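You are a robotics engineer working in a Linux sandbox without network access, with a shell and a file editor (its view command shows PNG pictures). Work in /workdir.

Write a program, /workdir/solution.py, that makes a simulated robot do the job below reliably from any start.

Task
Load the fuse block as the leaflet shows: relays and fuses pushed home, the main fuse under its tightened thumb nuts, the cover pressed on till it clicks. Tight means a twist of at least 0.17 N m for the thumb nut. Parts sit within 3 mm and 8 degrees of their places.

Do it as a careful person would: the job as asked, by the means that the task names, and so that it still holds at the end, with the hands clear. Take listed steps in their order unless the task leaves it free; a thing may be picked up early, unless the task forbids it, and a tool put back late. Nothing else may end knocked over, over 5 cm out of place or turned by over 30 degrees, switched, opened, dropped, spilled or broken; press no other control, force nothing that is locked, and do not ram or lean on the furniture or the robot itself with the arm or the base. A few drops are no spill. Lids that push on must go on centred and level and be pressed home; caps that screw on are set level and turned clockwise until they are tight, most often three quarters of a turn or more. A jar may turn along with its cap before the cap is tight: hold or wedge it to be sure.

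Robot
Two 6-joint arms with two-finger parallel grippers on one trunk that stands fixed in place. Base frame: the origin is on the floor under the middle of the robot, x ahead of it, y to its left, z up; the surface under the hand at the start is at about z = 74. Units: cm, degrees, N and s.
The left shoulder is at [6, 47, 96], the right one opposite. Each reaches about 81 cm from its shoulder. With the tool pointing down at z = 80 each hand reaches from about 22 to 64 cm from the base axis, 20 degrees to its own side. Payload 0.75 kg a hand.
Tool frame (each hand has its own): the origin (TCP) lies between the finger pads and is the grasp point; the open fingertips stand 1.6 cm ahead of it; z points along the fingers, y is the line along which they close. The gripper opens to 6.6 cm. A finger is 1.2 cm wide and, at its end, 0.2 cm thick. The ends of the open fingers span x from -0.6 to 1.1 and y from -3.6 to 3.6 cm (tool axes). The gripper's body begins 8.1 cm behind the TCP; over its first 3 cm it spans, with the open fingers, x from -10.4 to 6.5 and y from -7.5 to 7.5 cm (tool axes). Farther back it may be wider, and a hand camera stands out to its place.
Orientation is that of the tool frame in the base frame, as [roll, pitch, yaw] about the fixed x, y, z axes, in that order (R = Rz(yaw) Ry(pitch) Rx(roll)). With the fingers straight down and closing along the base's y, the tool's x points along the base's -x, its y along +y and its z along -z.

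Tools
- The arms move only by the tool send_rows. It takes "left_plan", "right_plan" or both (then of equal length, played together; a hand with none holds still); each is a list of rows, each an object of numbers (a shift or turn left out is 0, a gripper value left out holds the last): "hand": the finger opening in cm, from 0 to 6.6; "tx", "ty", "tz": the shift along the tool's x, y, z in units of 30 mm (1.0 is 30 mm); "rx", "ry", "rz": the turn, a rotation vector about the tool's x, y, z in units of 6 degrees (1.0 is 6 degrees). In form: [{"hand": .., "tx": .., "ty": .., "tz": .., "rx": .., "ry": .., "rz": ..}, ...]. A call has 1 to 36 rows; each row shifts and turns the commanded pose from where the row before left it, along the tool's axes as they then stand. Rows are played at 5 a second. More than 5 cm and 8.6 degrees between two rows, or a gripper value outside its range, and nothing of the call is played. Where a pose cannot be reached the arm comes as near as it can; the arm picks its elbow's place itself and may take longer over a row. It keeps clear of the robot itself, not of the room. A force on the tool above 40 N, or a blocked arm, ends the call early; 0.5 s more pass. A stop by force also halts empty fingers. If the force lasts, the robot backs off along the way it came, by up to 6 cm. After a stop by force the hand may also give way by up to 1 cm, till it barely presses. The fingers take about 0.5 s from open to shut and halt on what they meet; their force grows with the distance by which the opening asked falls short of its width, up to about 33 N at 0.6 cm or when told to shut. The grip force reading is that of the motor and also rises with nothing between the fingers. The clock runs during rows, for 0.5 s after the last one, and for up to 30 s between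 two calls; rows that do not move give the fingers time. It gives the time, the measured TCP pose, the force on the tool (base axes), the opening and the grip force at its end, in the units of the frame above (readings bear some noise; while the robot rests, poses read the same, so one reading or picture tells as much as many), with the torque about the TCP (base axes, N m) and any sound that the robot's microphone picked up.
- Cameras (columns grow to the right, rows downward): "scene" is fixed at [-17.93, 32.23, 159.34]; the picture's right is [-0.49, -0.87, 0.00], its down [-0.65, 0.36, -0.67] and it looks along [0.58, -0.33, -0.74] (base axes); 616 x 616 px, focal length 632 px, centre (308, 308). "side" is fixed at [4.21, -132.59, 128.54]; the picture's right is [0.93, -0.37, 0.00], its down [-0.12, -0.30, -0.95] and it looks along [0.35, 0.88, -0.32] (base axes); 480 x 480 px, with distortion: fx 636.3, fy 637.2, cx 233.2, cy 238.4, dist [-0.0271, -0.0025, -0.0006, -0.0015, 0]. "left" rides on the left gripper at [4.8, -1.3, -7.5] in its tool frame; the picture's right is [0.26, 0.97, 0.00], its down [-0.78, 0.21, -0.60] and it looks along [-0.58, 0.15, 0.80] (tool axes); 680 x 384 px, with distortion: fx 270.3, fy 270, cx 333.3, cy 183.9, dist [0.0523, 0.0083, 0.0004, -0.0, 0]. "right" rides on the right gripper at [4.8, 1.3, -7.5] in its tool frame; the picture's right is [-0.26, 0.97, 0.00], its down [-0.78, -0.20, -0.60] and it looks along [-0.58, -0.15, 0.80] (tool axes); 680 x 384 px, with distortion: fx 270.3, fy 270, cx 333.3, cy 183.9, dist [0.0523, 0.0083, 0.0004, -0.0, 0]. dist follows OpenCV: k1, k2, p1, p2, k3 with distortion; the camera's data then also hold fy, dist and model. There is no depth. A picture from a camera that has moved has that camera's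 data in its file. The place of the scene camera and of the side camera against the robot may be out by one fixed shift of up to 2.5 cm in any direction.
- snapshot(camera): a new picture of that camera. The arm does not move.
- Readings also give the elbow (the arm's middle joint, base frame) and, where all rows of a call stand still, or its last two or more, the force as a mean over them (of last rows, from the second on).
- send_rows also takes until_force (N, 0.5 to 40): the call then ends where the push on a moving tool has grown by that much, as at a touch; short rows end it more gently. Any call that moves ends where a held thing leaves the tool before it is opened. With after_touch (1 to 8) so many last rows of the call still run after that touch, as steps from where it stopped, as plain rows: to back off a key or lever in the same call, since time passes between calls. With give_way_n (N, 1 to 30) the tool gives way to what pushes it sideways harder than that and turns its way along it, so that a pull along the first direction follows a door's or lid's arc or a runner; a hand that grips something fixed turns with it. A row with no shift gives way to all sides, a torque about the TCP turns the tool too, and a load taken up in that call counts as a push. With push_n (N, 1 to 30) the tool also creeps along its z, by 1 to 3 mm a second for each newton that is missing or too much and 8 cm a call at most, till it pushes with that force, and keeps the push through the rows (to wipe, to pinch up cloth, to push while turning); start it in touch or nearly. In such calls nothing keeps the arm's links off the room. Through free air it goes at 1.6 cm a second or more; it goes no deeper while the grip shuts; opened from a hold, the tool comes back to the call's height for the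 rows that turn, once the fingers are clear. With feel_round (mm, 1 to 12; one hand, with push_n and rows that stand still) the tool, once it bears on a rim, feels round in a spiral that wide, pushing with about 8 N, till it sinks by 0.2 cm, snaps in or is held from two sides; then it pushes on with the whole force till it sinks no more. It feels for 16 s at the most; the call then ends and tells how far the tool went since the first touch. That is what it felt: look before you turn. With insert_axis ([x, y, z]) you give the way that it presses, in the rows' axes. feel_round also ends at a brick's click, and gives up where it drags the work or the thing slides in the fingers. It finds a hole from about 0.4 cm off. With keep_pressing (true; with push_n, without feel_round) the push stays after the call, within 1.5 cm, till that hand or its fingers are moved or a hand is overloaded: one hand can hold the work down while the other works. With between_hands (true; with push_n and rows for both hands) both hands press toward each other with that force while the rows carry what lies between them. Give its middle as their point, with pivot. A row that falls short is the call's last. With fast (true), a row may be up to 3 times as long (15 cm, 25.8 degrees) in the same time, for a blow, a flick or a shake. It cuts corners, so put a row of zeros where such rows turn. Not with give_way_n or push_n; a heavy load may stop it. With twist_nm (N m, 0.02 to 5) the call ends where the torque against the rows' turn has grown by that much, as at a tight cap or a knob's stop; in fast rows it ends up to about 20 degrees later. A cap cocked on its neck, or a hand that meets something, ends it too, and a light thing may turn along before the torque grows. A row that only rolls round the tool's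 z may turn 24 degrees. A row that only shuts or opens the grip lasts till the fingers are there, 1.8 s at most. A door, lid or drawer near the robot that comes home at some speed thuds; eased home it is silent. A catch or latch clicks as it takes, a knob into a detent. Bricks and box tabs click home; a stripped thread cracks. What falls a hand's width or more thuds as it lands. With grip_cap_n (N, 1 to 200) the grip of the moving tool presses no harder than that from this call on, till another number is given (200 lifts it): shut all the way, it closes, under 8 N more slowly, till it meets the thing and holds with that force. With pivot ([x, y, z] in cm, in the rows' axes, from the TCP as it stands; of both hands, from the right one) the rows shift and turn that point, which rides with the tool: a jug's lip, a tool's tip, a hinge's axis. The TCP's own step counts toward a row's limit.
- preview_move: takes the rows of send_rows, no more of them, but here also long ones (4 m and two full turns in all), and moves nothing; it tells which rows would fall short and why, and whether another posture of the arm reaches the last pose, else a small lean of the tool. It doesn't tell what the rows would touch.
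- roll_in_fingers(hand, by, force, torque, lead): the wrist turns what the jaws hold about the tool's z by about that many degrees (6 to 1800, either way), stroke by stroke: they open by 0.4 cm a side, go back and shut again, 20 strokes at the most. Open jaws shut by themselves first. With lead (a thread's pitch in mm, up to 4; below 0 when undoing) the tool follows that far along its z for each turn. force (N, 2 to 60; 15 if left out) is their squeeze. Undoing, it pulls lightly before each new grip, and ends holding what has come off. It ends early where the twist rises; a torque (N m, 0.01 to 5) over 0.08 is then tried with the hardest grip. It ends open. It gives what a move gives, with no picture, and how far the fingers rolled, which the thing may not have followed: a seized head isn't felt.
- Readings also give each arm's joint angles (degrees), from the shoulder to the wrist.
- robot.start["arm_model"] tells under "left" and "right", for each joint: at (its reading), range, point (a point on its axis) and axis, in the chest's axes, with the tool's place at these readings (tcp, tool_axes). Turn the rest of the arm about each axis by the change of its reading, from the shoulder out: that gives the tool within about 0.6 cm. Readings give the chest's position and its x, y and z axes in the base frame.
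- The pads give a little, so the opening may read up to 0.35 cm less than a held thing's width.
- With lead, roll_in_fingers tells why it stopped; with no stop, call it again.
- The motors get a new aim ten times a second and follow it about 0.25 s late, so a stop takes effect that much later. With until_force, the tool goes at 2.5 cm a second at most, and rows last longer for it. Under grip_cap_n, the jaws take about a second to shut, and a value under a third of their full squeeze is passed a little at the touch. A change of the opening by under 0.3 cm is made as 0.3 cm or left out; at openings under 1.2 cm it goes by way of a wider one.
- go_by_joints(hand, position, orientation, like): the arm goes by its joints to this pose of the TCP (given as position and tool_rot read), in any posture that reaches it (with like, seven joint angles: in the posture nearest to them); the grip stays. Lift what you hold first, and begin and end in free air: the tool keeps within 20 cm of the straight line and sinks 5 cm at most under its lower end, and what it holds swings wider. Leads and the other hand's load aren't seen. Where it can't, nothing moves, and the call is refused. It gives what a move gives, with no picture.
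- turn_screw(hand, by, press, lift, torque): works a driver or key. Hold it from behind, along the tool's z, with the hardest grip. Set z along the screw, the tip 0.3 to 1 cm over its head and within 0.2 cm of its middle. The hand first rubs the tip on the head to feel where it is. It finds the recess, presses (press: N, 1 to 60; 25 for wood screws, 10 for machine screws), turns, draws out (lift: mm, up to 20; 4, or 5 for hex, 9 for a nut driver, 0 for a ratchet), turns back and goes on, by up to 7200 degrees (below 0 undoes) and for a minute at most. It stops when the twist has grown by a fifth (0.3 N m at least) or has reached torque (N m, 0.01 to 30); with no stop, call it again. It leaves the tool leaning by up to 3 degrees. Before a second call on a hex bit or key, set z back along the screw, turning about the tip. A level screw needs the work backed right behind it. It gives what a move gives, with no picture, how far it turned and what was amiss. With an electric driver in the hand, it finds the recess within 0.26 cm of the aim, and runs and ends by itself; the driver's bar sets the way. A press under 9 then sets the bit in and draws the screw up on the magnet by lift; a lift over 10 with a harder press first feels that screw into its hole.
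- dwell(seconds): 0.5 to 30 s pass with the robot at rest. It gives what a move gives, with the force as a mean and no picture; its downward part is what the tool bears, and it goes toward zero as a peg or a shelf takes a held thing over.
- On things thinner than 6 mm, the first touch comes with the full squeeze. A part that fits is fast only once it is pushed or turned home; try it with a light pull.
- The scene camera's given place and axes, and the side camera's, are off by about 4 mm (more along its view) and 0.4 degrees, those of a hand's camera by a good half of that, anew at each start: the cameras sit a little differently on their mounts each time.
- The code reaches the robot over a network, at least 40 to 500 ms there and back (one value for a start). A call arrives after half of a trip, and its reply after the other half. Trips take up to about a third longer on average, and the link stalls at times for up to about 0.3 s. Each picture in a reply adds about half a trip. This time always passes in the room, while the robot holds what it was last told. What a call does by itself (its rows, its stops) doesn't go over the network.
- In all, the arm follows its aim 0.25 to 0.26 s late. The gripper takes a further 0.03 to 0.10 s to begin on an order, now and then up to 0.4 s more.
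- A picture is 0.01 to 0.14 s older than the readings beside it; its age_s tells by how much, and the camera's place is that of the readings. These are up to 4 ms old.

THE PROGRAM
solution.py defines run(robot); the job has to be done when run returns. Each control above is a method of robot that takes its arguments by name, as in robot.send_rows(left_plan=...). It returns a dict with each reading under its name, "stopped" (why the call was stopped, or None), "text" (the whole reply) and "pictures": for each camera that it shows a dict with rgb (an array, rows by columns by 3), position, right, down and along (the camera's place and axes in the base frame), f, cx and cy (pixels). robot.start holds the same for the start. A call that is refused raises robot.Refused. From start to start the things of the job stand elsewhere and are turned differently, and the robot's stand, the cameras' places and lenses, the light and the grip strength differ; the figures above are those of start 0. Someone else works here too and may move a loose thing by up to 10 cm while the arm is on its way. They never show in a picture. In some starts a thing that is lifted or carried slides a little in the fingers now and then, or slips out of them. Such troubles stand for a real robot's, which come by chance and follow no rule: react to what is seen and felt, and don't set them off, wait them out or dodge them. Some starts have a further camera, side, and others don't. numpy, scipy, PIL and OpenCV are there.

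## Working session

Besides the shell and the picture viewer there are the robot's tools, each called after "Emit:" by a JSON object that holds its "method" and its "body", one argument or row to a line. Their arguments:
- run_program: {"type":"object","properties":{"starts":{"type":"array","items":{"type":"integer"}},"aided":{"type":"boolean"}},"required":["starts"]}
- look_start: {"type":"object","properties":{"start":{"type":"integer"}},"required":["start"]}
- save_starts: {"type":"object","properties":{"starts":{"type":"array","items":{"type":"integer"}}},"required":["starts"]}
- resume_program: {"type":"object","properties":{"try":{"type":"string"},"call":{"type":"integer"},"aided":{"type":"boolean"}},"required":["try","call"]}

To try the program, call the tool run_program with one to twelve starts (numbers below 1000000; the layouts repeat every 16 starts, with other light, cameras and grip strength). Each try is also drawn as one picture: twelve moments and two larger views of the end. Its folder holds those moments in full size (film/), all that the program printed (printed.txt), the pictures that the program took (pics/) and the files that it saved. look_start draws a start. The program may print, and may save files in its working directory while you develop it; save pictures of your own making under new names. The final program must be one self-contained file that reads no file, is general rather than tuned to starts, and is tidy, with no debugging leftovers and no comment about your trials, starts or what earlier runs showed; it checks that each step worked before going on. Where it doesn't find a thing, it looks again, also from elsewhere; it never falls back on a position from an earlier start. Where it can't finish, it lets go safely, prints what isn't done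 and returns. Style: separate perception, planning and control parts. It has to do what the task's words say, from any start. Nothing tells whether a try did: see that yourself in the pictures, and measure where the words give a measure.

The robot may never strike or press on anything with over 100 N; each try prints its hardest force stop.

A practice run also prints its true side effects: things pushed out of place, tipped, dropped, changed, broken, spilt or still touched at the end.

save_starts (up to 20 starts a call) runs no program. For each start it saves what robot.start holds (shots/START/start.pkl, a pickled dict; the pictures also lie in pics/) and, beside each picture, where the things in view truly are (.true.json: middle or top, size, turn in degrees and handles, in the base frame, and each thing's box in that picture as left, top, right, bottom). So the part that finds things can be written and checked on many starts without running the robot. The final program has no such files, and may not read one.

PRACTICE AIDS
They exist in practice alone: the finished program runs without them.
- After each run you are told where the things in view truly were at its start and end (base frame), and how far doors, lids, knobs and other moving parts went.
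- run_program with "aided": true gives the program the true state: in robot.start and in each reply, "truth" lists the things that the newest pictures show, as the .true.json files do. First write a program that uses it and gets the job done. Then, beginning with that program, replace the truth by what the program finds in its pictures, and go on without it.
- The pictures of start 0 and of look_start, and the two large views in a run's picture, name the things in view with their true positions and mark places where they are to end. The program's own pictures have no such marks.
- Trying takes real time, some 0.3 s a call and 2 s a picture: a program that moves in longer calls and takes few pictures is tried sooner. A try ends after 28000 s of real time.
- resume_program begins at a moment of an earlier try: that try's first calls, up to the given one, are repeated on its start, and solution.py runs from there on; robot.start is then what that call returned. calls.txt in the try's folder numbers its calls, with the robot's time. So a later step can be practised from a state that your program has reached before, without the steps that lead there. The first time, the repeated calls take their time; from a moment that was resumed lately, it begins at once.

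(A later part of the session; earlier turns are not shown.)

```bash
cd /workdir && ls && wc -l src/*.py && cat src/g_hand.py
```

```text
build.py
dev
exp
lay.png
o.png
old
pics
runs
shots
solution.py
src
start0
  117 src/a_geometry.py
  323 src/b_shot.py
  178 src/c_kit.py
  174 src/d_things.py
   91 src/e_plan.py
  209 src/f_arm.py
  316 src/g_hand.py
  139 src/h_job.py
 1547 total
class Hand:
    """An arm at work on the table and the block; `held` is the pose of its piece's top in the tool's frame."""

    def __init__(self, arm, block):
        self.arm, self.block = arm, block
        self.held = self.rest = None
        self.caught = False  # whether the piece is in its place far enough to hold the hand

    @property
    def kind(self):
        return self.arm.load

    @property
    def top(self):
        return self.arm.pose @ self.held

    def park(self):
        self.arm.travel(parked(self.arm.side), height=90.0)

    # ---- looking

    def calibrate(self):
        """Finds where the camera sits on the hand."""
        arm = self.arm
        found = [(2.0, arm.mount)]
        for view in bare_table(arm.side):
            arm.travel(view, arm.OPEN)
            found.append(find_mount(arm.look(), arm.gap))
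            if found[-1][0] > 6.0:
                break
        arm.mount = max(found, key=lambda entry: entry[0])[1]
        #D say('mount', arm.side, arm.mount[:3, 3], len(found) - 1)

    def tour(self, views):
        """Takes a picture from one view after another; gives each with the point that it looks down on."""
        for view in views:
            if self.arm.margin(view) > 4.0:
                self.arm.travel(view, None if self.kind else self.arm.OPEN)
                yield self.arm.look(), view[:2, 3] - (0, 5 * SIGN[self.arm.side])

    def survey(self):
        """Finds the block from above, and with it how far the arm's readings are off."""
        block = self.block
        if block.known:
            self.arm.belief.loosen(self.arm.side, self.arm.ERROR)
        if not any(block.known and block.regain(shot, 25) or block.find(shot, middle, 22.0)
                   for shot, middle in self.tour(block_views(self.arm.side))):
            raise Trouble("the block is nowhere to be seen")
        #D say('survey', self.arm.side, self.arm.belief['block'], self.arm.belief[self.arm.side])

    def seek(self, thing):
        """Looks for a thing on this arm's side of the table."""
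        for shot, middle in self.tour(viewpoints(self.arm.side)):
            shot.hide(carry(self.block.seen(shot), cuboid(7.5, 10.5, 0.0, 2.8)))
            if thing.find(shot, middle, 22.0):
                #D say('found', thing.name, self.arm.belief[thing.name], 'from', middle)
                return
        raise Trouble(f"the {thing.name} is nowhere to be seen")

    def measure(self, shot, slack=(0.05, 0.1, 0.1, 0.3, 0.3, 1.0)):
        """Measures the piece in the fingers anew."""
        slack = np.multiply(slack, (1, 1, 1, 1, 1, 1 if self.kind.period else 0.01))
        seen = find_piece(shot, self.kind, inv(self.arm.mount) @ self.held, slack)
        if seen is not None:
            #D moved = to_step(inv(self.held) @ self.arm.mount @ seen)
            #D if norm(moved[:3]) > 0.25: say('  SLID', moved)
            self.held = self.arm.mount @ seen
        #D else: say('  unseen in hand')

    def reckon(self, place):
        """How the held piece's foot lies to where it belongs."""
        foot = shift(z=-self.kind.height)
        return to_step(inv(self.block.pose @ place.top @ foot) @ self.top @ foot)

    def offset(self, place):
        """The same after a fresh look. Low on the block, the cover's seal can't be told from the block's edge."""
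        shot = self.arm.look()
        #D if not self.block.sight(shot): say('  block unseen')
        #F self.block.sight(shot)
        if self.kind is not COVER or self.reckon(place)[2] > place.lip:
            self.measure(shot)
        #D say('  ', _sys._getframe(1).f_code.co_name, self.reckon(place), 'F', self.arm.force[2], 'stop' * bool(self.arm.reply['stopped']), sounds(self.arm))
        return self.reckon(place)

    def inspect(self, place, height=0.0, play=0.3):
        """How a piece that has been let go, about `height` over its home, lies to that home; None if not seen."""
        shot = self.arm.look()
        #D if not self.block.sight(shot): say('  block unseen')
        #F self.block.sight(shot)
        home, slack = self.block.seen(shot) @ place.top, (play, play, 0.5, 0.1, 0.1, 3.0 if place.kind.period else 0.01)
        seen = find_piece(shot, place.kind, home @ shift(z=height), np.array(slack))
        #D say('  inspect', place.name, None if seen is None else to_step(inv(home) @ seen))
        return None if seen is None else to_step(inv(home) @ seen)

    # ---- picking up and putting down

    def close_in(self, thing, spot, plan):
        """Brings the open fingers round a piece; gives its pose on the thing and the grasp, or None if it is gone."""
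        arm = self.arm
        kind, spin, grasp = plan(thing.pose @ spot)
        arm.travel(hovering(thing.pose @ spot @ spin @ grasp, 9.0), kind.width + 1.6)
        shot = arm.look()
        if arm.side == "right":
            self.block.regain(shot)
        if not thing.find(shot, thing.pose[:2, 3], 3.0):
            return None
        _, spin, grasp = plan(thing.pose @ spot)
        for height, pace in ((5.0, 0.8), (2.4, 0.5), (0.0, 0.3)):
            arm.settle(hovering(thing.pose @ spot @ spin @ grasp, height), 0.5 if height > 3 else 0.25, pace, tries=2)
            if not thing.track(arm.look()):
                return None
        return spot @ spin, grasp

    def take(self, thing, spot, kind, goal, leans, boxes=()):
        """Picks up the piece at `spot` on a thing, with a grasp that also reaches the goal."""
        arm = self.arm

        def plan(top):
            chosen = plan_grasp(arm, kind, top, goal, leans, [box.pose for box in boxes])
            if chosen is None:
                raise Trouble(f"the {kind.name} is out of reach")
            return kind, *chosen

        for _ in range(4):
            if not thing.known:
                self.seek(thing)
            found = self.close_in(thing, spot, plan)
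            if found:
                break
            #D say('LOST', thing.name)
            thing.known = False
        else:
            raise Trouble(f"the {kind.name} isn't where it was seen")
        spot, grasp = found
        arm.grip(0.0)
        if abs(arm.gap - kind.width) > 0.35:
            arm.grip(max(arm.gap, kind.width) + 1.0)
            raise Trouble(f"the fingers didn't close on the {kind.name}")
        arm.belief.loosen(thing.name, (0.05, 0.05, 0.2))
        thing.track(arm.look())
        off = to_step(grasp @ inv(arm.pose) @ thing.pose @ spot)
        #D say('take', kind.name, 'gap', arm.gap, 'off', off, 'lean', np.degrees(np.arcsin(grasp[2, 0])))
        arm.load, self.caught, self.held = kind, False, inv(grasp) @ from_step(off * (0, 1, 1, 1, 0, 0))
        self.rest = self.top
        arm.lift(2.5, 0.4)
        arm.lift(4.0, 1.5)
        self.measure(arm.look(), (0.1, 0.15, 0.15, 0.4, 0.5, 1.5))
        arm.snapped = False

    def tool_for(self, top):
        return top @ inv(self.held)

    def release(self):
        gap, self.arm.load, self.caught = self.kind.width + 1.0, None, False
        self.arm.grip(gap)

    def let_go(self):
        self.release()
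        self.arm.lift(2.5, 0.4)
        self.arm.lift(2.5, 1.0)

    def set_down(self, top):
        """Stands the held piece on the table."""
        arm = self.arm
        arm.travel(hovering(self.tool_for(top), 3.0), height=83.5 + max(3.5, self.kind.height))
        arm.settle(self.tool_for(shift(z=0.8) @ top), 0.2)
        heights = [self.top[2, 3]]
        while len(heights) < 3 or heights[-3] - heights[-1] > 0.1:
            arm.move(self.tool_for(shift(z=heights[-1] - top[2, 3] - 0.3) @ top), 0.1, push=1.0)
            heights.append(self.top[2, 3])
            #D say('  down', self.top[2, 3] - top[2, 3], arm.force[2])
        arm.move(arm.pose, push=0.0)
        loose = Loose(arm.belief, self.kind)
        loose.expect(self.top)
        loose.known = True
        self.let_go()
        return loose

    # ---- fitting

    def over(self, place, height, offset=(0.0, 0.0)):
        """The tool pose that holds the piece at a height over its home."""
        return self.tool_for(self.block.pose @ place.top @ shift(*offset, height))

    def bring(self, place):
        """Carries the held piece to a little above its place."""
        arm = self.arm
        for again in (True, False):
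            arm.travel(hovering(self.over(place, 0.0), place.lip + 4.5), height=83.5 + max(3.5, self.kind.height))
            if self.block.regain(arm.look()):
                break
            #D say('  block not regained')
            if again:
                self.survey()
        arm.move(self.over(place, place.lip + 1.8), 0.5)
        self.offset(place)

    def line_up(self, place, offset):
        """Lowers the held piece, looking as it goes, till it is about to touch; tells whether the way was free."""
        for height, within in ((0.8, 0.3), (0.35, 0.12)):
            self.arm.settle(self.over(place, place.lip + height, offset), within, 0.25, tries=3)
            if self.offset(place)[2] > place.lip + height + 1.0:
                #D say('  BLOCKED')
                return False
        self.arm.settle(self.over(place, place.lip + 0.2, offset), 0.06, 0.1, tries=3)
        return True

    def rub(self, place, offsets):
        """Bears lightly on the place and slides the piece from one offset to the next; gives where it sank in."""
        lag = np.zeros(2)
        for wanted in offsets:
            self.arm.move(self.over(place, place.entered - 0.2, wanted + lag), 0.1, push=1.0)
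            off = self.reckon(place)
            #D say('     rub', wanted, off, self.arm.force[2])
            if off[2] < place.entered + 0.1:
                return off[:2]
            lag += 0.4 * (wanted - off[:2])
        return None

    def holds_fast(self):
        """Pulls lightly at the held piece."""
        before = self.arm.pose
        self.arm.move(shift(z=1.0) @ before, 0.3, push=0.0)
        #D say('  pull', self.arm.pose[2, 3] - before[2, 3], self.arm.force[2])
        self.caught = self.arm.pose[2, 3] < before[2, 3] + 0.25
        return self.caught

    def enter(self, place):
        """Sets the held piece into its place, unless it is in there already."""
        if self.caught:
            return
        self.bring(place)
        for offsets in search_strokes():
            if not self.line_up(place, offsets[0]):
                self.survey()
                self.bring(place)
                continue
            sunk = self.rub(place, offsets)
            if sunk is not None:
                self.arm.move(self.over(place, place.entered - 0.4, sunk), 0.1, push=3.0)
                self.caught = self.offset(place)[2] < place.entered
            if self.caught or self.holds_fast():
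                return
        raise Trouble(f"the {self.kind.name} doesn't go into its place")

    def snap_in(self, place):
        """Sets the held piece into its place, pushes ever harder till it snaps home, and lets go."""
        self.enter(place)
        arm, off = self.arm, self.reckon(place)
        for force in (8.0, 14.0, 19.0, 24.0, 28.0, 32.0, 35.0):
            if arm.snapped and off[2] < 0.45:
                break
            arm.move(self.over(place, min(0.0, off[2] - 0.4), off[:2] / 2), 0.2, push=force)
            off = self.offset(place)
        arm.move(arm.pose, push=0.0)
        #D say('  snapped', arm.snapped)
        if not (arm.snapped or self.holds_fast() and off[2] < 0.15):
            raise Trouble(f"the {place.kind.name} doesn't snap home")
        self.let_go()

    # ---- thumb nuts

    def start_thread(self, stud):
        """Stands the held nut on a stud, turns it till the thread holds it, and lets go."""
        for _ in range(3):
            self.enter(stud)
            for _ in range(8):
                self.arm.roll(20.0)
            caught = self.holds_fast()
            if caught:
                self.release()
            self.arm.roll(-160.0)
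            if caught:
                return
        raise Trouble(f"the thread of the {stud.name} doesn't take the nut")

    def stroke(self, stud, tips, swing, step, limit):
        """Grips the nut with the fingertips so high over the block, and turns it in steps from +swing to -swing
        or till the twist passes a limit; gives the twists."""
        arm, twists = self.arm, []
        tool = self.block.pose @ shift(stud.x, stud.y, tips + 1.6) @ down(swing) @ shift(x=-0.05)
        for _ in range(4):
            if np.abs(between(arm.pose, tool) / (0.15, 0.15, 0.12, 2.0, 2.0, 4.0)).max() > 1.0:
                arm.move(tool)
        #D at = (inv(arm.pose) @ tool)[:3, 3]; lag = []
        arm.grip(0.0)
        while len(twists) * step < 2 * swing and max(twists, default=0.0) < limit and arm.gap > NUT.width - 0.25:
            twists.append(arm.roll(step, still=1 if step > 10 else 3))
            #D lag.append(to_step(inv(arm.read) @ arm.aim)[5])
        #D say('  stroke', tips, at, 'gap', arm.gap, np.array(twists), 'lag', np.round(lag, 1), sounds(arm))
        arm.grip(NUT.width + 0.9)
        arm.roll(-step * len(twists))
        return twists

    def run_down(self, stud):
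        """Turns a nut down its stud with long strokes, above the fuse's body; gives the twist of the free run."""
        height, idle = 0.6, [0.05]
        for _ in range(30):
            off = self.inspect(stud, height, 0.05)
            height = height - 0.04 if off is None else off[2]
            limit = np.median(idle) + 0.12
            twists = self.stroke(stud, 2.35, 60.0, 15.0 if height < 0.15 else 40.0, limit)
            if max(twists, default=0.0) > limit and height < 0.15 or height < -0.05:
                return np.median(idle)
            idle += twists
        raise Trouble(f"the nut doesn't run down the {stud.name}")

    def tighten(self, stud, idle):
        """Turns the nut with short strokes and a deeper grip till two of them have met the twist that is wanted."""
        limit, met = idle + TIGHT, 0
        for _ in range(20):
            met += max(self.stroke(stud, 1.75, 20.0, 4.0, limit), default=0.0) > limit
            if met == 2:
                self.arm.lift(4.0, 0.6)
                return
        raise Trouble(f"the nut on the {stud.name} doesn't come tight")
```

```bash
cd /workdir && cat src/h_job.py src/c_kit.py
```

```text
# ======================================================================================
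# The job
# ======================================================================================


class Job:
    """The steps of the leaflet. A step that has raised Trouble can be begun again."""

    def __init__(self, robot):
        belief = Belief()
        self.block, self.tray, self.cover = Block(belief), Tray(belief), Loose(belief, COVER)
        self.left, self.right = (Hand(Arm(robot, side, belief), self.block) for side in ("left", "right"))
        self.working, self.stray, self.spare = self.left, None, None

    def steps(self):
        return ([("finding the block", self.get_ready)]
                + [(f"socket {socket.name}", partial(self.plug, socket)) for socket in RELAY_SOCKETS + FUSE_SOCKETS]
                + [("the main fuse", self.lay_main_fuse)]
                + [step for stud in STUDS for step in (
                    (f"the nut on the {stud.name}", partial(self.start_nut, stud)),
                    (f"tightening the nut on the {stud.name}", partial(self.tighten_nut, stud)))]
                + [("the cover", self.close_cover)])

    def use(self, hand):
        """Takes the other hand out of the way."""
        if hand is not self.working:
            self.working.park()
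            self.working = hand
        return hand

    def get_ready(self):
        for hand in (self.right, self.left):
            hand.arm.jump(parked(hand.arm.side))
        self.working = self.right
        for hand in (self.right, self.left):
            self.use(hand).calibrate()
            hand.survey()

    def spare_spot(self, kind):
        """A free spot on the table to stand a piece on."""
        arm = self.left.arm
        arm.travel(overlook("left", 35.0, 5.0, 96.0), arm.OPEN)
        shot = arm.look()
        self.block.regain(shot)
        return shift(*free_spot(shot, arm.belief.camera(shot)), TABLE_Z + kind.height)

    def fetch_plug_in(self, socket):
        """Gets a socket's part into a hand that reaches the socket; into the right one by way of the table."""
        kind, seat, leans = socket.kind, self.block.pose @ socket.top, (30.0, 33.0, 36.0, 39.0, 42.0)
        left, right = (max(arm.margin(seat @ grasp_on(kind, arm.side, lean)) for lean in leans)
                       for arm in (self.left.arm, self.right.arm))
        direct = left > min(5.0, right - 3.0)
        #D say('margins', left, right)
        if self.stray is None:
            hand, hole = self.use(self.left), next(hole for hole in self.tray.filled if hole.kind is kind)
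            goal = seat if direct else self.spare_spot(kind)
            hand.take(self.tray, hole.top, kind, goal, leans)
            self.tray.filled.remove(hole)
            self.stray = Loose(hand.arm.belief, kind) if direct else hand.set_down(goal)
            if direct:
                return hand
        hand = self.use(self.left if direct else self.right)
        hand.take(self.stray, np.eye(4), kind, seat, leans)
        return hand

    def plug(self, socket):
        #D say('PLUG', socket.name)
        hand = self.working if self.working.kind else self.fetch_plug_in(socket)
        hand.snap_in(socket)
        #D hand.inspect(socket)
        self.block.filled.append(socket)
        self.stray = None

    def fetch(self, loose, place, leans):
        """Gets a piece from the table into the right hand, with the fingers clear of the block and the cover."""
        hand = self.use(self.right)
        if not hand.kind:
            if not self.cover.known:
                hand.seek(self.cover)
            boxes = () if loose is self.cover else (self.block, self.cover)
            hand.take(loose, np.eye(4), loose.kind, self.block.pose @ place.top, leans, boxes)
        return hand

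    def lay_main_fuse(self):
        hand = self.fetch(Loose(self.block.belief, MAIN_FUSE), MAIN_SEAT, (0.0, -10.0, -20.0, 10.0, 20.0))
        hand.enter(MAIN_SEAT)
        hand.arm.move(hand.arm.pose, push=0.0)
        hand.let_go()
        if hand.inspect(MAIN_SEAT, play=0.1) is None:
            raise Trouble("the main fuse isn't on its studs")
        self.block.filled.append(MAIN_SEAT)

    def start_nut(self, stud):
        self.fetch(Loose(self.block.belief, NUT), stud, (0.0,)).start_thread(stud)

    def tighten_nut(self, stud):
        self.right.tighten(stud, self.right.run_down(stud))

    def close_cover(self):
        self.fetch(self.cover, LEDGE, (20.0, 30.0, 10.0, 40.0)).snap_in(LEDGE)

    def attempt(self, step, tries=3):
        for left in reversed(range(tries)):
            try:
                return step()
            except Trouble as trouble:
                #D say('RETRY', trouble)
                if not left:
                    raise
                print(f"Trying again: {trouble}.")

    def stand_back(self):
        """Puts down what is still held and takes the hands away."""
        hand = self.working
        if hand.kind and hand.caught:
            hand.let_go()
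        elif hand.kind:
            hand.set_down(level(*hand.rest[:2, 3], heading(hand.rest), TABLE_Z + hand.kind.height))
        hand.park()


def run(robot):
    #D robot = Tap(robot)
    job = Job(robot)
    steps = job.steps()
    try:
        while steps:
            job.attempt(steps[0][1])
            steps.pop(0)
            #D checkpoint(job, robot, str(len(steps))); save()
        print("The fuse block is loaded and closed.")
    except (Trouble, robot.Refused) as trouble:
        #D say('TROUBLE', trouble)
        print(f"Stopped: {trouble}. Not done: {'; '.join(name for name, _ in steps)}.")
    try:
        job.stand_back()
    except (Trouble, robot.Refused) as trouble:
        print(f"The hands couldn't be taken clear: {trouble}.")
    #D save()
# ======================================================================================
# Perception: what the pieces look like and where the leaflet puts them
# ======================================================================================

TABLE_Z, TRAY_Z, BLOCK_Z = 74.0, 75.78, 78.5
TABLE_GREEN = (95, 150, 115)


@dataclass(frozen=True)
class Shape:
    """A plug-in part's housing, with its hole in the tray and its outline and slots on the block."""

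    half: tuple
    body: float
    blades: float
    type_size: float
    hole: tuple
    outline: tuple
    slots: tuple


LARGE = Shape((1.4, 1.4), 2.5, 1.1, 0.64, (1.22, 0.95), (1.5, 1.5),
              ((0.81, 0, 0.138, 0.412), (0, 0.84, 0.412, 0.138), (0, -0.84, 0.412, 0.138), (-0.83, 0, 0.412, 0.138)))
SMALL = Shape((0.78, 1.15), 2.6, 1.1, 0.46, (0.53, 1.07), (0.868, 1.25),
              ((0, 0.7, 0.412, 0.138), (0, 0, 0.412, 0.138), (0.45, -0.745, 0.138, 0.345), (-0.45, -0.745, 0.138, 0.345)))
BLADE = Shape((0.45, 1.46), 2.2, 1.25, 0.868, (0.13, 1.3), (0.54, 1.555),
              ((0, 0.82, 0.138, 0.5), (0, -0.82, 0.138, 0.5)))


@dataclass(frozen=True, eq=False)
class Kind:
    """A sort of piece. Its frame lies in the middle of its top, with x across the grip."""

    name: str
    width: float     # across the grip
    depth: float     # how far the fingers reach down its sides
    height: float    # as it stands on the table
    period: float    # the turn after which it is the same; 0 if it is round
    passes: tuple    # (face, reach) to look for on the table, from rough to fine
    close_up: tuple  # the same for the piece in the fingers or on the block
    blots: tuple     # (corners, colour) as seen from afar
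    shape: Shape = None


def lettering(lines, size, ink, middle=(0.01, 0.0)):
    """The passes that find a label which is upright from -x: as a whole, then letter by letter."""
    label, letters = (Drawing((1.5, 1.5), res, 0.8 - 0.5 * ink) for res in (0.03, 0.02))
    for row, words in enumerate(lines):
        x, y = np.add(middle, (0.696 * ((len(lines) - 1) / 2 - row), 0.04 * size - 0.005 * (len(lines) - 1)))
        label.text(words, x, y, size, ink)
        letters.marks += letters.text(words, x, y, size, ink)
    reach = np.abs(letters.marks)
    label.marks = [(0.0, 0.0, *(reach[:, :2] + reach[:, 2:]).max(0) + (0.0, 0.08))]
    return (label, 0.6), (letters, 0.12), (letters, 0.05)


def plug_in(name, shape, colour, lines, ink):
    """A relay or a blade fuse."""
    passes = lettering(lines, shape.type_size, ink)
    return Kind(name, 2 * shape.half[0], shape.body - 0.9, shape.body + shape.blades, 360, passes, passes,
                ((cuboid(*shape.half, 0), colour),), shape)


def closing_in(*faces):
    return tuple((Group(*faces), reach) for reach in (0.5, 0.25, 0.12, 0.06))


def main_fuse():
    tabs, body = cuboid(0.95, 3.555, -1.26), cuboid(0.96, 1.21, -0.12)
    eyes = [ring(0.44, -1.26) + (0, y, 0) for y in (2.55, -2.55)]
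    passes = closing_in(Outline(PALE, tabs), Outline(PURPLE, body), *[Outline(-PALE, eye) for eye in eyes])
    label = Reversible(lettering(("125A",), 0.66, 1.0, (0.08, -0.05))[-1][0])
    close_up = closing_in(Outline(PURPLE, body))[:2] + closing_in(label)[2:]
    blots = ((tabs, (200, 200, 200)), (body, (135, 70, 185)), *[(eye, TABLE_GREEN) for eye in eyes])
    return Kind("main fuse", 1.9, 1.15, 1.4, 180, passes, close_up, blots)


def thumb_nut():
    head, bore = np.vstack([ring(1.12, 0.0), ring(1.22, -0.12, -1.48)]), ring(0.408, 0.0)
    passes = closing_in(Outline(RED, head), Outline(-RED, bore))
    return Kind("thumb nut", 2.35, 1.05, 2.1, 0, passes, passes, ((head, (220, 60, 55)), (bore, (50, 20, 20))))


def clear_cover():
    """The cover is known by its handle and by the grey seal near its lower edge."""
    handle, seal = cuboid(0.71, 2.8, 0.0, -1.6), Hoop(PALE, cuboid(8.1, 11.2, -5.6))
    passes = closing_in(Outline(PALE, handle), Outline(BRIGHT, cuboid(0.68, 2.78, 0.0)), seal)
    return Kind("cover", 1.4, 1.35, 6.4, 180, passes, closing_in(seal), ((handle, (215, 215, 215)),))


WHITE = plug_in("white relay", LARGE, (235, 235, 235), ("12V", "70A"), 0.0)
BLACK = plug_in("black relay", LARGE, (55, 55, 58), ("12V", "40A"), 1.0)
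BLUE = plug_in("blue relay", SMALL, (50, 100, 215), ("12V 20A",), 1.0)
BROWN = plug_in("brown relay", SMALL, (130, 80, 55), ("12V 30A",), 1.0)
AMPS = {amps: plug_in(f"{amps} A fuse", BLADE, colour, (str(amps),), ink) for amps, colour, ink in (
    (20, (220, 205, 70), 0.0), (30, (60, 160, 80), 1.0), (40, (230, 145, 55), 0.0),
    (50, (205, 50, 50), 1.0), (60, (50, 95, 205), 1.0))}
MAIN_FUSE, NUT, COVER = main_fuse(), thumb_nut(), clear_cover()
BOX_HALF = (8.5, 11.5)  # of the block and of its cover
TIGHT = 0.28            # N m on a thumb nut: the 0.17 that is asked for, and what the reading may be out by


@dataclass(frozen=True)
class Place:
    """Where on the tray or the block a piece belongs, by its top when it is home."""

    name: str
    kind: Kind
    x: float
    y: float
    z: float
    lip: float      # how much higher it stands if it misses the way in
    entered: float  # how much higher it stands at most once it has found it
    yaw: float = 0.0

    @property
    def top(self):
        return level(self.x, self.y, self.yaw, self.z)


def slot(name, kind, x, y):
    return Place(name, kind, x, y, kind.shape.body, kind.shape.blades, kind.shape.blades - 0.25)


HOLES = [slot(kind.name, kind, x, 11.0 - 5.5 * column)
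         for x, row in ((5.45, (WHITE, BLACK, BLACK, BLUE, BLUE)),
                        (-0.35, (AMPS[50], AMPS[60], AMPS[60], BROWN, BROWN)),
                        (-5.15, (AMPS[20], AMPS[20], AMPS[30], AMPS[30], AMPS[40])))
         for column, kind in enumerate(row)]
PITCH = 3.4  # from one small socket to the next
RELAY_SOCKETS = ([slot(f"K{k + 1}", kind, 5.41, 8.31 - 4.61 * k) for k, kind in enumerate((BLACK, WHITE, BLACK))]
                 + [slot(f"K{k + 4}", kind, 1.0, 8.6 - PITCH * k) for k, kind in enumerate((BLUE, BROWN, BROWN, BLUE))])
FUSE_SOCKETS = [slot(f"{amps} A", AMPS[amps], x, 8.6 - PITCH * k)
                for x, row in ((-2.8, (30, 60, 20, 40)), (-6.0, (20, 50, 30, 60))) for k, amps in enumerate(row)]
MAIN_SEAT = Place("MAIN", MAIN_FUSE, -0.17, -7.7, 2.0, 1.1, 0.3, 90.0)
STUDS = [Place(name, NUT, x, -7.71, 2.77, 0.97, 0.81, 150.0) for name, x in (("far stud", 2.37), ("near stud", -2.74))]
LEDGE = Place("block", COVER, -0.19, 0.0, 5.66, 0.8, 0.35)


def block_print(res):
    face = Drawing((7.8, 10.6), res, 0.3)
    for socket in RELAY_SOCKETS + FUSE_SOCKETS:
        x, y, (half_x, half_y) = socket.x, socket.y, socket.kind.shape.outline
        face.box(x, y, half_x + 0.022, half_y + 0.022, 1.0)
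        face.box(x, y, half_x - 0.022, half_y - 0.022, 0.3)
        for dx, dy, slot_x, slot_y in socket.kind.shape.slots:
            face.box(x + dx, y + dy, slot_x + 0.035, slot_y + 0.035, 1.0)
            face.box(x + dx, y + dy, slot_x - 0.04, slot_y - 0.04, 0.0)
            face.marks.append((x + dx, y + dy, slot_x + 0.2, slot_y + 0.2))
        face.marks += face.text(socket.name, x - half_x - 0.553, y + 0.015, 1.02)
    face.marks += face.text("PDU 12 V", 5.813, -7.712, 1.14) + face.text("MAIN 125 A", -5.792, -7.67, 0.92)
    return face


def hole_print(shape):
    face = Drawing((1.8, 1.8), 0.04, 0.9)
    face.box(0.0, 0.0, *shape.hole, 0.0)
    face.marks = [(0.0, 0.0, shape.hole[0] + 0.35, shape.hole[1] + 0.35)]
    return face


def tray_sketch(filled):
    """The tray's colours, with a rim of table round it."""
    face = Drawing((9.5, 15.0), 0.25, TABLE_GREEN)
    face.box(0.42, 0.0, 7.5, 13.25, (210, 210, 210))
    for hole in HOLES:
        shape, colour = hole.kind.shape, hole.kind.blots[0][1]
        half = np.maximum(shape.half, 0.7) if hole in filled else shape.hole
        face.box(hole.x, hole.y, *half, colour if hole in filled else (30, 30, 30))
    return face


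def piece_sketch(kind):
    """A piece's colours, with a rim of table round it."""
    face = Drawing(np.abs(kind.blots[0][0][:, :2]).max(0) + 0.8, 0.15, TABLE_GREEN)
    for corners, colour in kind.blots:
        face.blot(corners, colour)
    return face
```

```bash
cd /workdir && cat src/f_arm.py src/e_plan.py
```

```text
# ======================================================================================
# Control
# ======================================================================================


class Trouble(Exception):
    """A step didn't work out."""


class Dropped(Trouble):
    """A piece has left the fingers."""


class Chain:
    """The kinematics of one arm, as its readings see it."""

    def __init__(self, model, chest):
        self.real = [k for k, axis in enumerate(model["axis"]) if norm(axis) > 0.5]
        self.rest, self.limits = np.array(model["at"])[self.real], np.array(model["range"])[self.real]
        self.points = carry(chest, np.array(model["point"])[self.real])
        self.axes = np.array([chest[:3, :3] @ model["axis"][k] / norm(model["axis"][k]) for k in self.real])
        self.tool = chest @ frame(Rotation.from_matrix(np.transpose(model["tool_axes"])).as_matrix(), model["tcp"])

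    def forward(self, joints):
        """The tool's pose, and its step for a degree of each joint."""
        turns = Rotation.from_rotvec(self.axes * (joints - self.rest)[:, None], degrees=True).as_matrix()
        pose, points, axes = np.eye(4), [], []
        for point, axis, rot in zip(self.points, self.axes, turns):
            points.append(carry(pose, point))
            axes.append(pose[:3, :3] @ axis)
            pose = pose @ frame(rot, point - rot @ point)
        pose = pose @ self.tool
        return pose, np.hstack([np.radians(np.cross(axes, pose[:3, 3] - points)), axes]).T

    def inverse(self, goal, joints):
        """Joint angles for a pose in the posture of the given ones, and how far they fall short of it."""
        weights = np.array([1.0, 1.0, 1.0, 0.3, 0.3, 0.3])
        pose, slope = self.forward(joints)
        joints = np.r_[joints[:5], joints[5] + heading(inv(pose) @ goal) * (slope[3:, 5] @ pose[:3, 2])]
        for _ in range(60):
            pose, slope = self.forward(joints)
            miss, slope = between(pose, goal) * weights, slope * weights[:, None]
            if norm(miss) < 1e-3:
                break
            step = np.linalg.solve(slope.T @ slope + 2e-4 * np.eye(6), slope.T @ miss)
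            joints = joints + step * min(1.0, 15.0 / np.abs(step).max())
            joints[:5] = np.clip(joints[:5], *self.limits[:5].T)
        return np.r_[joints[:5], wrap(joints[5])], norm(miss)

    def place(self, joints):
        """The tool's pose with the joints kept just within their limits."""
        return self.forward(np.clip(joints, *(self.limits + (0.3, -0.3)).T))[0]


class Arm:
    """One arm. Poses are true ones in the room, but for `read` and `aim`, which the robot deals in.

    The joints are soft and stick, so the aim is put ahead of the goal, joint by joint: by the sag,
    by the lead that overcomes friction, and by what a wanted push winds them up.
    """

    SPRING = np.array([3.8, 3.8, 5.0, 1.2, 1.5, 1.2])    # N m per degree
    BAND = np.array([0.12, 0.88, 0.3, 0.12, 0.16, 0.1])  # degrees of lead that set a joint going
    ERROR = np.repeat([0.7, 3.0], 3)                     # how far the true pose may be from the one that is read
    OPEN = 6.6

    def __init__(self, robot, side, belief):
        self.robot, self.side, self.belief = robot, side, belief
        start = robot.start
        chest = frame(np.transpose(start["chest axes"]), start["chest position"])
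        self.chain = Chain(start["arm_model"][side], chest)
        self.sag = np.array([0.0, -1.15, -0.6, 0.0, 0.0, 0.0])
        self.load, self.snapped = None, False
        self._note(start)
        self.aim = self.looked_from = self.read
        picture = start["pictures"][side]
        axes = Rotation.from_matrix(np.column_stack([picture["right"], picture["down"], picture["along"]]))
        self.mount = inv(self.read) @ frame(axes.as_matrix(), picture["position"])
        belief.reset(side, np.zeros(6), self.ERROR)

    @property
    def pose(self):
        return nudged(self.read, self.belief[self.side])

    def _listen(self, reply):
        self.snapped |= "snap" in str(reply.get("heard"))
        return reply

    def _note(self, reply):
        def reading(name):
            return np.array(reply[f"{self.side}_{name}"], float)

        self.reply, self.gap, self.force = reply, float(reading("finger_gap")), reading("force")
        self._listen(reply)
        self.read = turn("xyz", reading("tool_rot"))
        self.read[:3, 3] = reading("position")
        self.joints, _ = self.chain.inverse(self.read, reading("joint angles")[self.chain.real])

    def solve(self, goal):
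        """Joint angles that truly bring the tool to a pose, and how far they fall short."""
        return self.chain.inverse(nudged(goal, -self.belief[self.side]), self.joints)

    def margin(self, *goals):
        """How many degrees every joint stays clear of its limits at these poses; below 0 if one is out of reach."""
        low, high = self.chain.limits.T
        return min(min((joints - low).min(), (high - joints).min()) if short < 0.05 else -short
                   for joints, short in map(self.solve, goals))

    def jump(self, goal):
        """Goes through free air by the joints, which also tells exactly where the aim lies."""
        angles = Rotation.from_matrix(goal[:3, :3]).as_euler("xyz", degrees=True)
        self._note(self.robot.go_by_joints(hand=self.side, position=goal[:3, 3].tolist(), orientation=angles.tolist(),
                                           like=self.reply[f"{self.side}_joint angles"]))
        self.aim = goal

    def _send(self, legs, still=1, gap=None, **options):
        """Leads the aim along (pose, cm per row) legs."""
        rows, aim = [], self.aim
        for goal, pace in legs:
            step = between(aim, goal)
            count = int(max(1, np.ceil(norm(step[:3]) / pace), np.ceil(norm(step[3:]) / min(8.0, 2.0 + 2.0 * pace))))
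            for pose in [nudged(aim, step * k / count) for k in range(1, count + 1)]:
                row = to_step(inv(aim) @ pose) / (3, 3, 3, 6, 6, 6)
                rows.append((dict(zip(("tx", "ty", "tz", "rx", "ry", "rz"), row.tolist())), pose))
                aim = pose
        rows += [({}, aim) for _ in range(still)]
        if gap is not None:
            rows[0][0]["hand"] = float(np.clip(gap, 0.0, self.OPEN))
        for first in range(0, len(rows), 36):
            batch = rows[first:first + 36]
            self._note(self.robot.send_rows(**{f"{self.side}_plan": [row for row, _ in batch]}, **options))
            self.aim = batch[-1][1]
            if self.reply["stopped"]:
                self.aim, self.sag = self.read, np.zeros(6)
            #D trace('send', side=self.side, aim=self.aim, read=self.read, pose=self.pose, force=self.force, gap=self.gap, rows=len(batch), plan=[row for row, _ in batch], sag=self.sag.copy(), text=self.reply['text'], stopped=self.reply['stopped'])
            if self.load and self.gap < self.load.width - 0.5:
                lost, self.load = self.load, None
                raise Dropped(f"the {lost.name} has slipped out of the fingers")
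            #D if any("out of reach" in key for key in self.reply): say('  OUT OF REACH', [k for k in self.reply if 'out of reach' in k][0][-90:])
            #D if self.reply['stopped']: say('  STOP', self.reply['stopped'][:80])
            if self.reply["stopped"]:
                return False
        return True

    def move(self, goal, pace=0.3, push=None, gap=None):
        """One step toward a pose; with `push` the tool bears down on something with that force (N)."""
        before, (want, short) = self.joints, self.solve(goal)
        if short > 0.05:
            raise Trouble(f"the {self.side} hand can't reach so far")
        way = np.clip((want - before) / 0.04, -1.0, 1.0)
        lead = self.sag + self.BAND * way
        if push is not None:
            lead = lead + np.degrees(self.chain.forward(want)[1][2] * -push) / 100 / self.SPRING
        parts = int(abs(want[5] - before[5]) // 120) + 1  # so that the wrist rolls the way its limits allow
        path = [self.chain.place(before + (want - before) * k / parts + lead) for k in range(parts + 1)]
        far = norm(between(self.pose, goal)[:3]) > pace
        legs = [(path[0], 4.0)] * far + [(pose, pace if far else 4.0) for pose in path[1:]]
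        free = self._send(legs, gap=gap)
        if free and push is None:
            moved = self.joints - before
            way = np.where(np.abs(moved) > np.maximum(0.06, 0.4 * self.BAND), np.sign(moved), way)
            self.sag += 0.5 * (want + lead - self.joints - self.BAND * way - self.sag)
        #D trace('move', side=self.side, goal=goal, miss=between(goal, self.pose), push=push, dq=self.joints - want, way=way)
        return free

    def go(self, goal, pace, gap=None):
        """A move through free air. Near full stretch the joints' friction alone can read as a blow and stop it."""
        if not any(self.move(goal, pace * share, gap=gap) for share in (1.0, 0.4, 0.3)):
            raise Trouble(f"something stops the {self.side} arm")

    def lift(self, by, pace):
        self.go(shift(z=by) @ self.pose, pace)

    def travel(self, goal, gap=None, height=87.0):
        """Goes up to a height that clears the things on the table, across, and down to a pose."""
        if self.pose[2, 3] < height - 0.5:
            self.lift(height - self.pose[2, 3], 1.5)
        if goal[2, 3] < height - 0.5:
            self.go(shift(z=height - goal[2, 3]) @ goal, 3.0, gap)
        self.go(goal, 3.0 if goal[2, 3] > height - 0.5 else 1.0, gap)

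    def settle(self, goal, within, pace=0.3, tries=4):
        """Steps toward a pose till the tool is that near it across."""
        for _ in range(tries):
            self.move(goal, pace)
            if norm(between(self.pose, goal)[:2]) < within:
                return

    def grip(self, gap, **options):
        self._send([], still=4, gap=gap, **options)

    def roll(self, by, still=1):
        """Rolls the wrist alone, clockwise; gives the twist that it then bears (N m)."""
        self._send([(self.aim @ turn("z", by), 4.0)], still=still)
        return float(self.reply[f"{self.side}_moment"][2])

    def look(self):
        """A picture from the hand's camera; the reading error may have drifted with the posture."""
        step = between(self.looked_from, self.read)
        far, round_by = min(norm(step[:3]), 40.0), min(norm(step[3:]), 60.0)
        self.belief.loosen(self.side, np.repeat([0.01 + 0.015 * far + 0.005 * round_by,
                                                 0.03 + 0.03 * far + 0.015 * round_by], 3))
        self.looked_from = self.read
        picture = self._listen(self.robot.snapshot(camera=self.side))["pictures"][self.side]
        #D trace('look', gap=self.gap, side=self.side, pic=picture, read=self.read, mount=self.mount, mean=self.belief.mean.copy(), cov=self.belief.cov.copy(), spans=dict(self.belief.spans))
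        shot = Shot(picture, self.side, self.read, self.mount)
        for finger in fingers(self.gap):
            shot.hide(carry(inv(self.mount), finger))
        return shot
# ======================================================================================
# Planning
# ======================================================================================

SIGN = {"left": 1, "right": -1}


def parked(side):
    return shift(28.0, 42.0 * SIGN[side], 102.0) @ down()


def overlook(side, x, y, z):
    """A tool pose whose camera looks straight down."""
    return shift(x, y, z) @ down(90 * SIGN[side], 30)


def bare_table(side):
    """Tool poses at which there is likely nothing but table behind the fingertips."""
    return [shift(x, y * SIGN[side], 85.0) @ down(0, 20) for x, y in ((31, 2), (32, 9), (44, 56), (29, 20))]


def block_views(side):
    return [overlook(side, x, y * SIGN[side], 92.0) for x, y in ((46, 3), (44, 10), (40, -3))]


def viewpoints(side):
    """Tool poses from which a hand's camera sees its side of the table, strip by strip."""
    return [overlook(side, x, y * SIGN[side], 96.0) for x, y in
            ((44, 32), (44, 47), (36, 18), (52, 38), (33, 40), (44, 60), (50, 22), (32, 4))]


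def free_spot(shot, camera):
    """The plainest of some patches of table that both hands reach."""
    def clutter(spot):
        view, shown = shot.from_above(tints(blurred(shot.rgb, 2.0)), inv(camera) @ shift(*spot, TABLE_Z), (22, 22), 0.2)
        return np.ptp(view[shown], axis=0).max() + 1 - shown.mean() if shown.any() else np.inf

    spots = [(32.0, 0.0), (32.0, 5.0), (32.0, -5.0), (32.0, 10.0), (32.0, -10.0)]
    #D say('spots', np.array([clutter(s) for s in spots]))
    return min(spots, key=lambda spot: max(clutter(spot), 0.2))


def grasp_on(kind, side, lean):
    """The tool's pose in a piece's frame, leaning toward the arm's side, with the pads' middle on its axis."""
    tool = down(90 * SIGN[side], lean)
    middle = carry(tool, (0.215 if kind.period else 0.06, 0.0, 1.6 - kind.depth / 2))
    return shift(0.0, -middle[1], -kind.depth - carry(tool, FINGER[1:3])[:, 2].min()) @ tool


def hovering(tool, height):
    """A pose above a grasp, drawn back so that the camera keeps the piece in view."""
    steep = np.degrees(np.arcsin(tool[2, 0]))
    return shift(z=height) @ tool @ shift(x=max(0.0, height - 2.5) * max(0.0, 15.0 - steep) / 60.0)


def clearance(tool, gap, boxes):
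    """How far, up to 1.5 cm, the open fingers stay from boxes given by the middle of their tops."""
    corners = np.vstack(fingers(gap))
    points = carry(tool, np.vstack([corners, (corners[3:6] + corners[6:9]) / 2, (corners[12:15] + corners[15:]) / 2]))
    gaps = [np.maximum(np.c_[np.abs(local[:, :2]) - BOX_HALF, local[:, 2]], 0.0)
            for local in (carry(inv(box), points) for box in boxes)]
    return min([1.5] + [np.linalg.norm(each, axis=1).min() for each in gaps])


def plan_grasp(arm, kind, top, goal, leans, boxes=()):
    """A turn of the piece's frame that leaves it looking the same, and a grasp that reaches both `top` and `goal`.

    Best is the first lean that leaves the joints room for a push, and a turn that keeps the fingers
    clear of the boxes and rolls the wrist little.
    """
    grasps = [grasp_on(kind, arm.side, lean) for lean in leans]
    for grasp in sorted(grasps, key=lambda each: -min(6.0, arm.margin(goal @ each))):
        roll = arm.solve(goal @ grasp)[0][5]

        def cost(spin):
            tool = top @ spin @ grasp
            return abs(arm.solve(tool)[0][5] - roll) - 200.0 * clearance(tool, kind.width + 1.6, boxes)

        if arm.margin(goal @ grasp, hovering(goal @ grasp, 6.0)) > 0.5:
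            for spin in sorted((turn("z", angle) for angle in range(0, 360, kind.period or 15)), key=cost):
                if arm.margin(top @ spin @ grasp, hovering(top @ spin @ grasp, 9.0)) > 4.0:
                    return spin, grasp
    return None


def search_strokes():
    """Offsets to slide a piece through, round by round: a starting point, then strokes that cross it star-wise."""
    starts = [(0, 0), (0, 0.12), (0, -0.12), (0, 0), (0, 0.25), (0, -0.25), (0.15, 0), (-0.15, 0)]
    for count, start in enumerate(starts):
        angles = np.radians(70.0 * count + 144.0 * np.arange(5))
        yield start + np.vstack([(0.0, 0.0), 0.28 * np.c_[-np.cos(angles), np.sin(angles)]])
```

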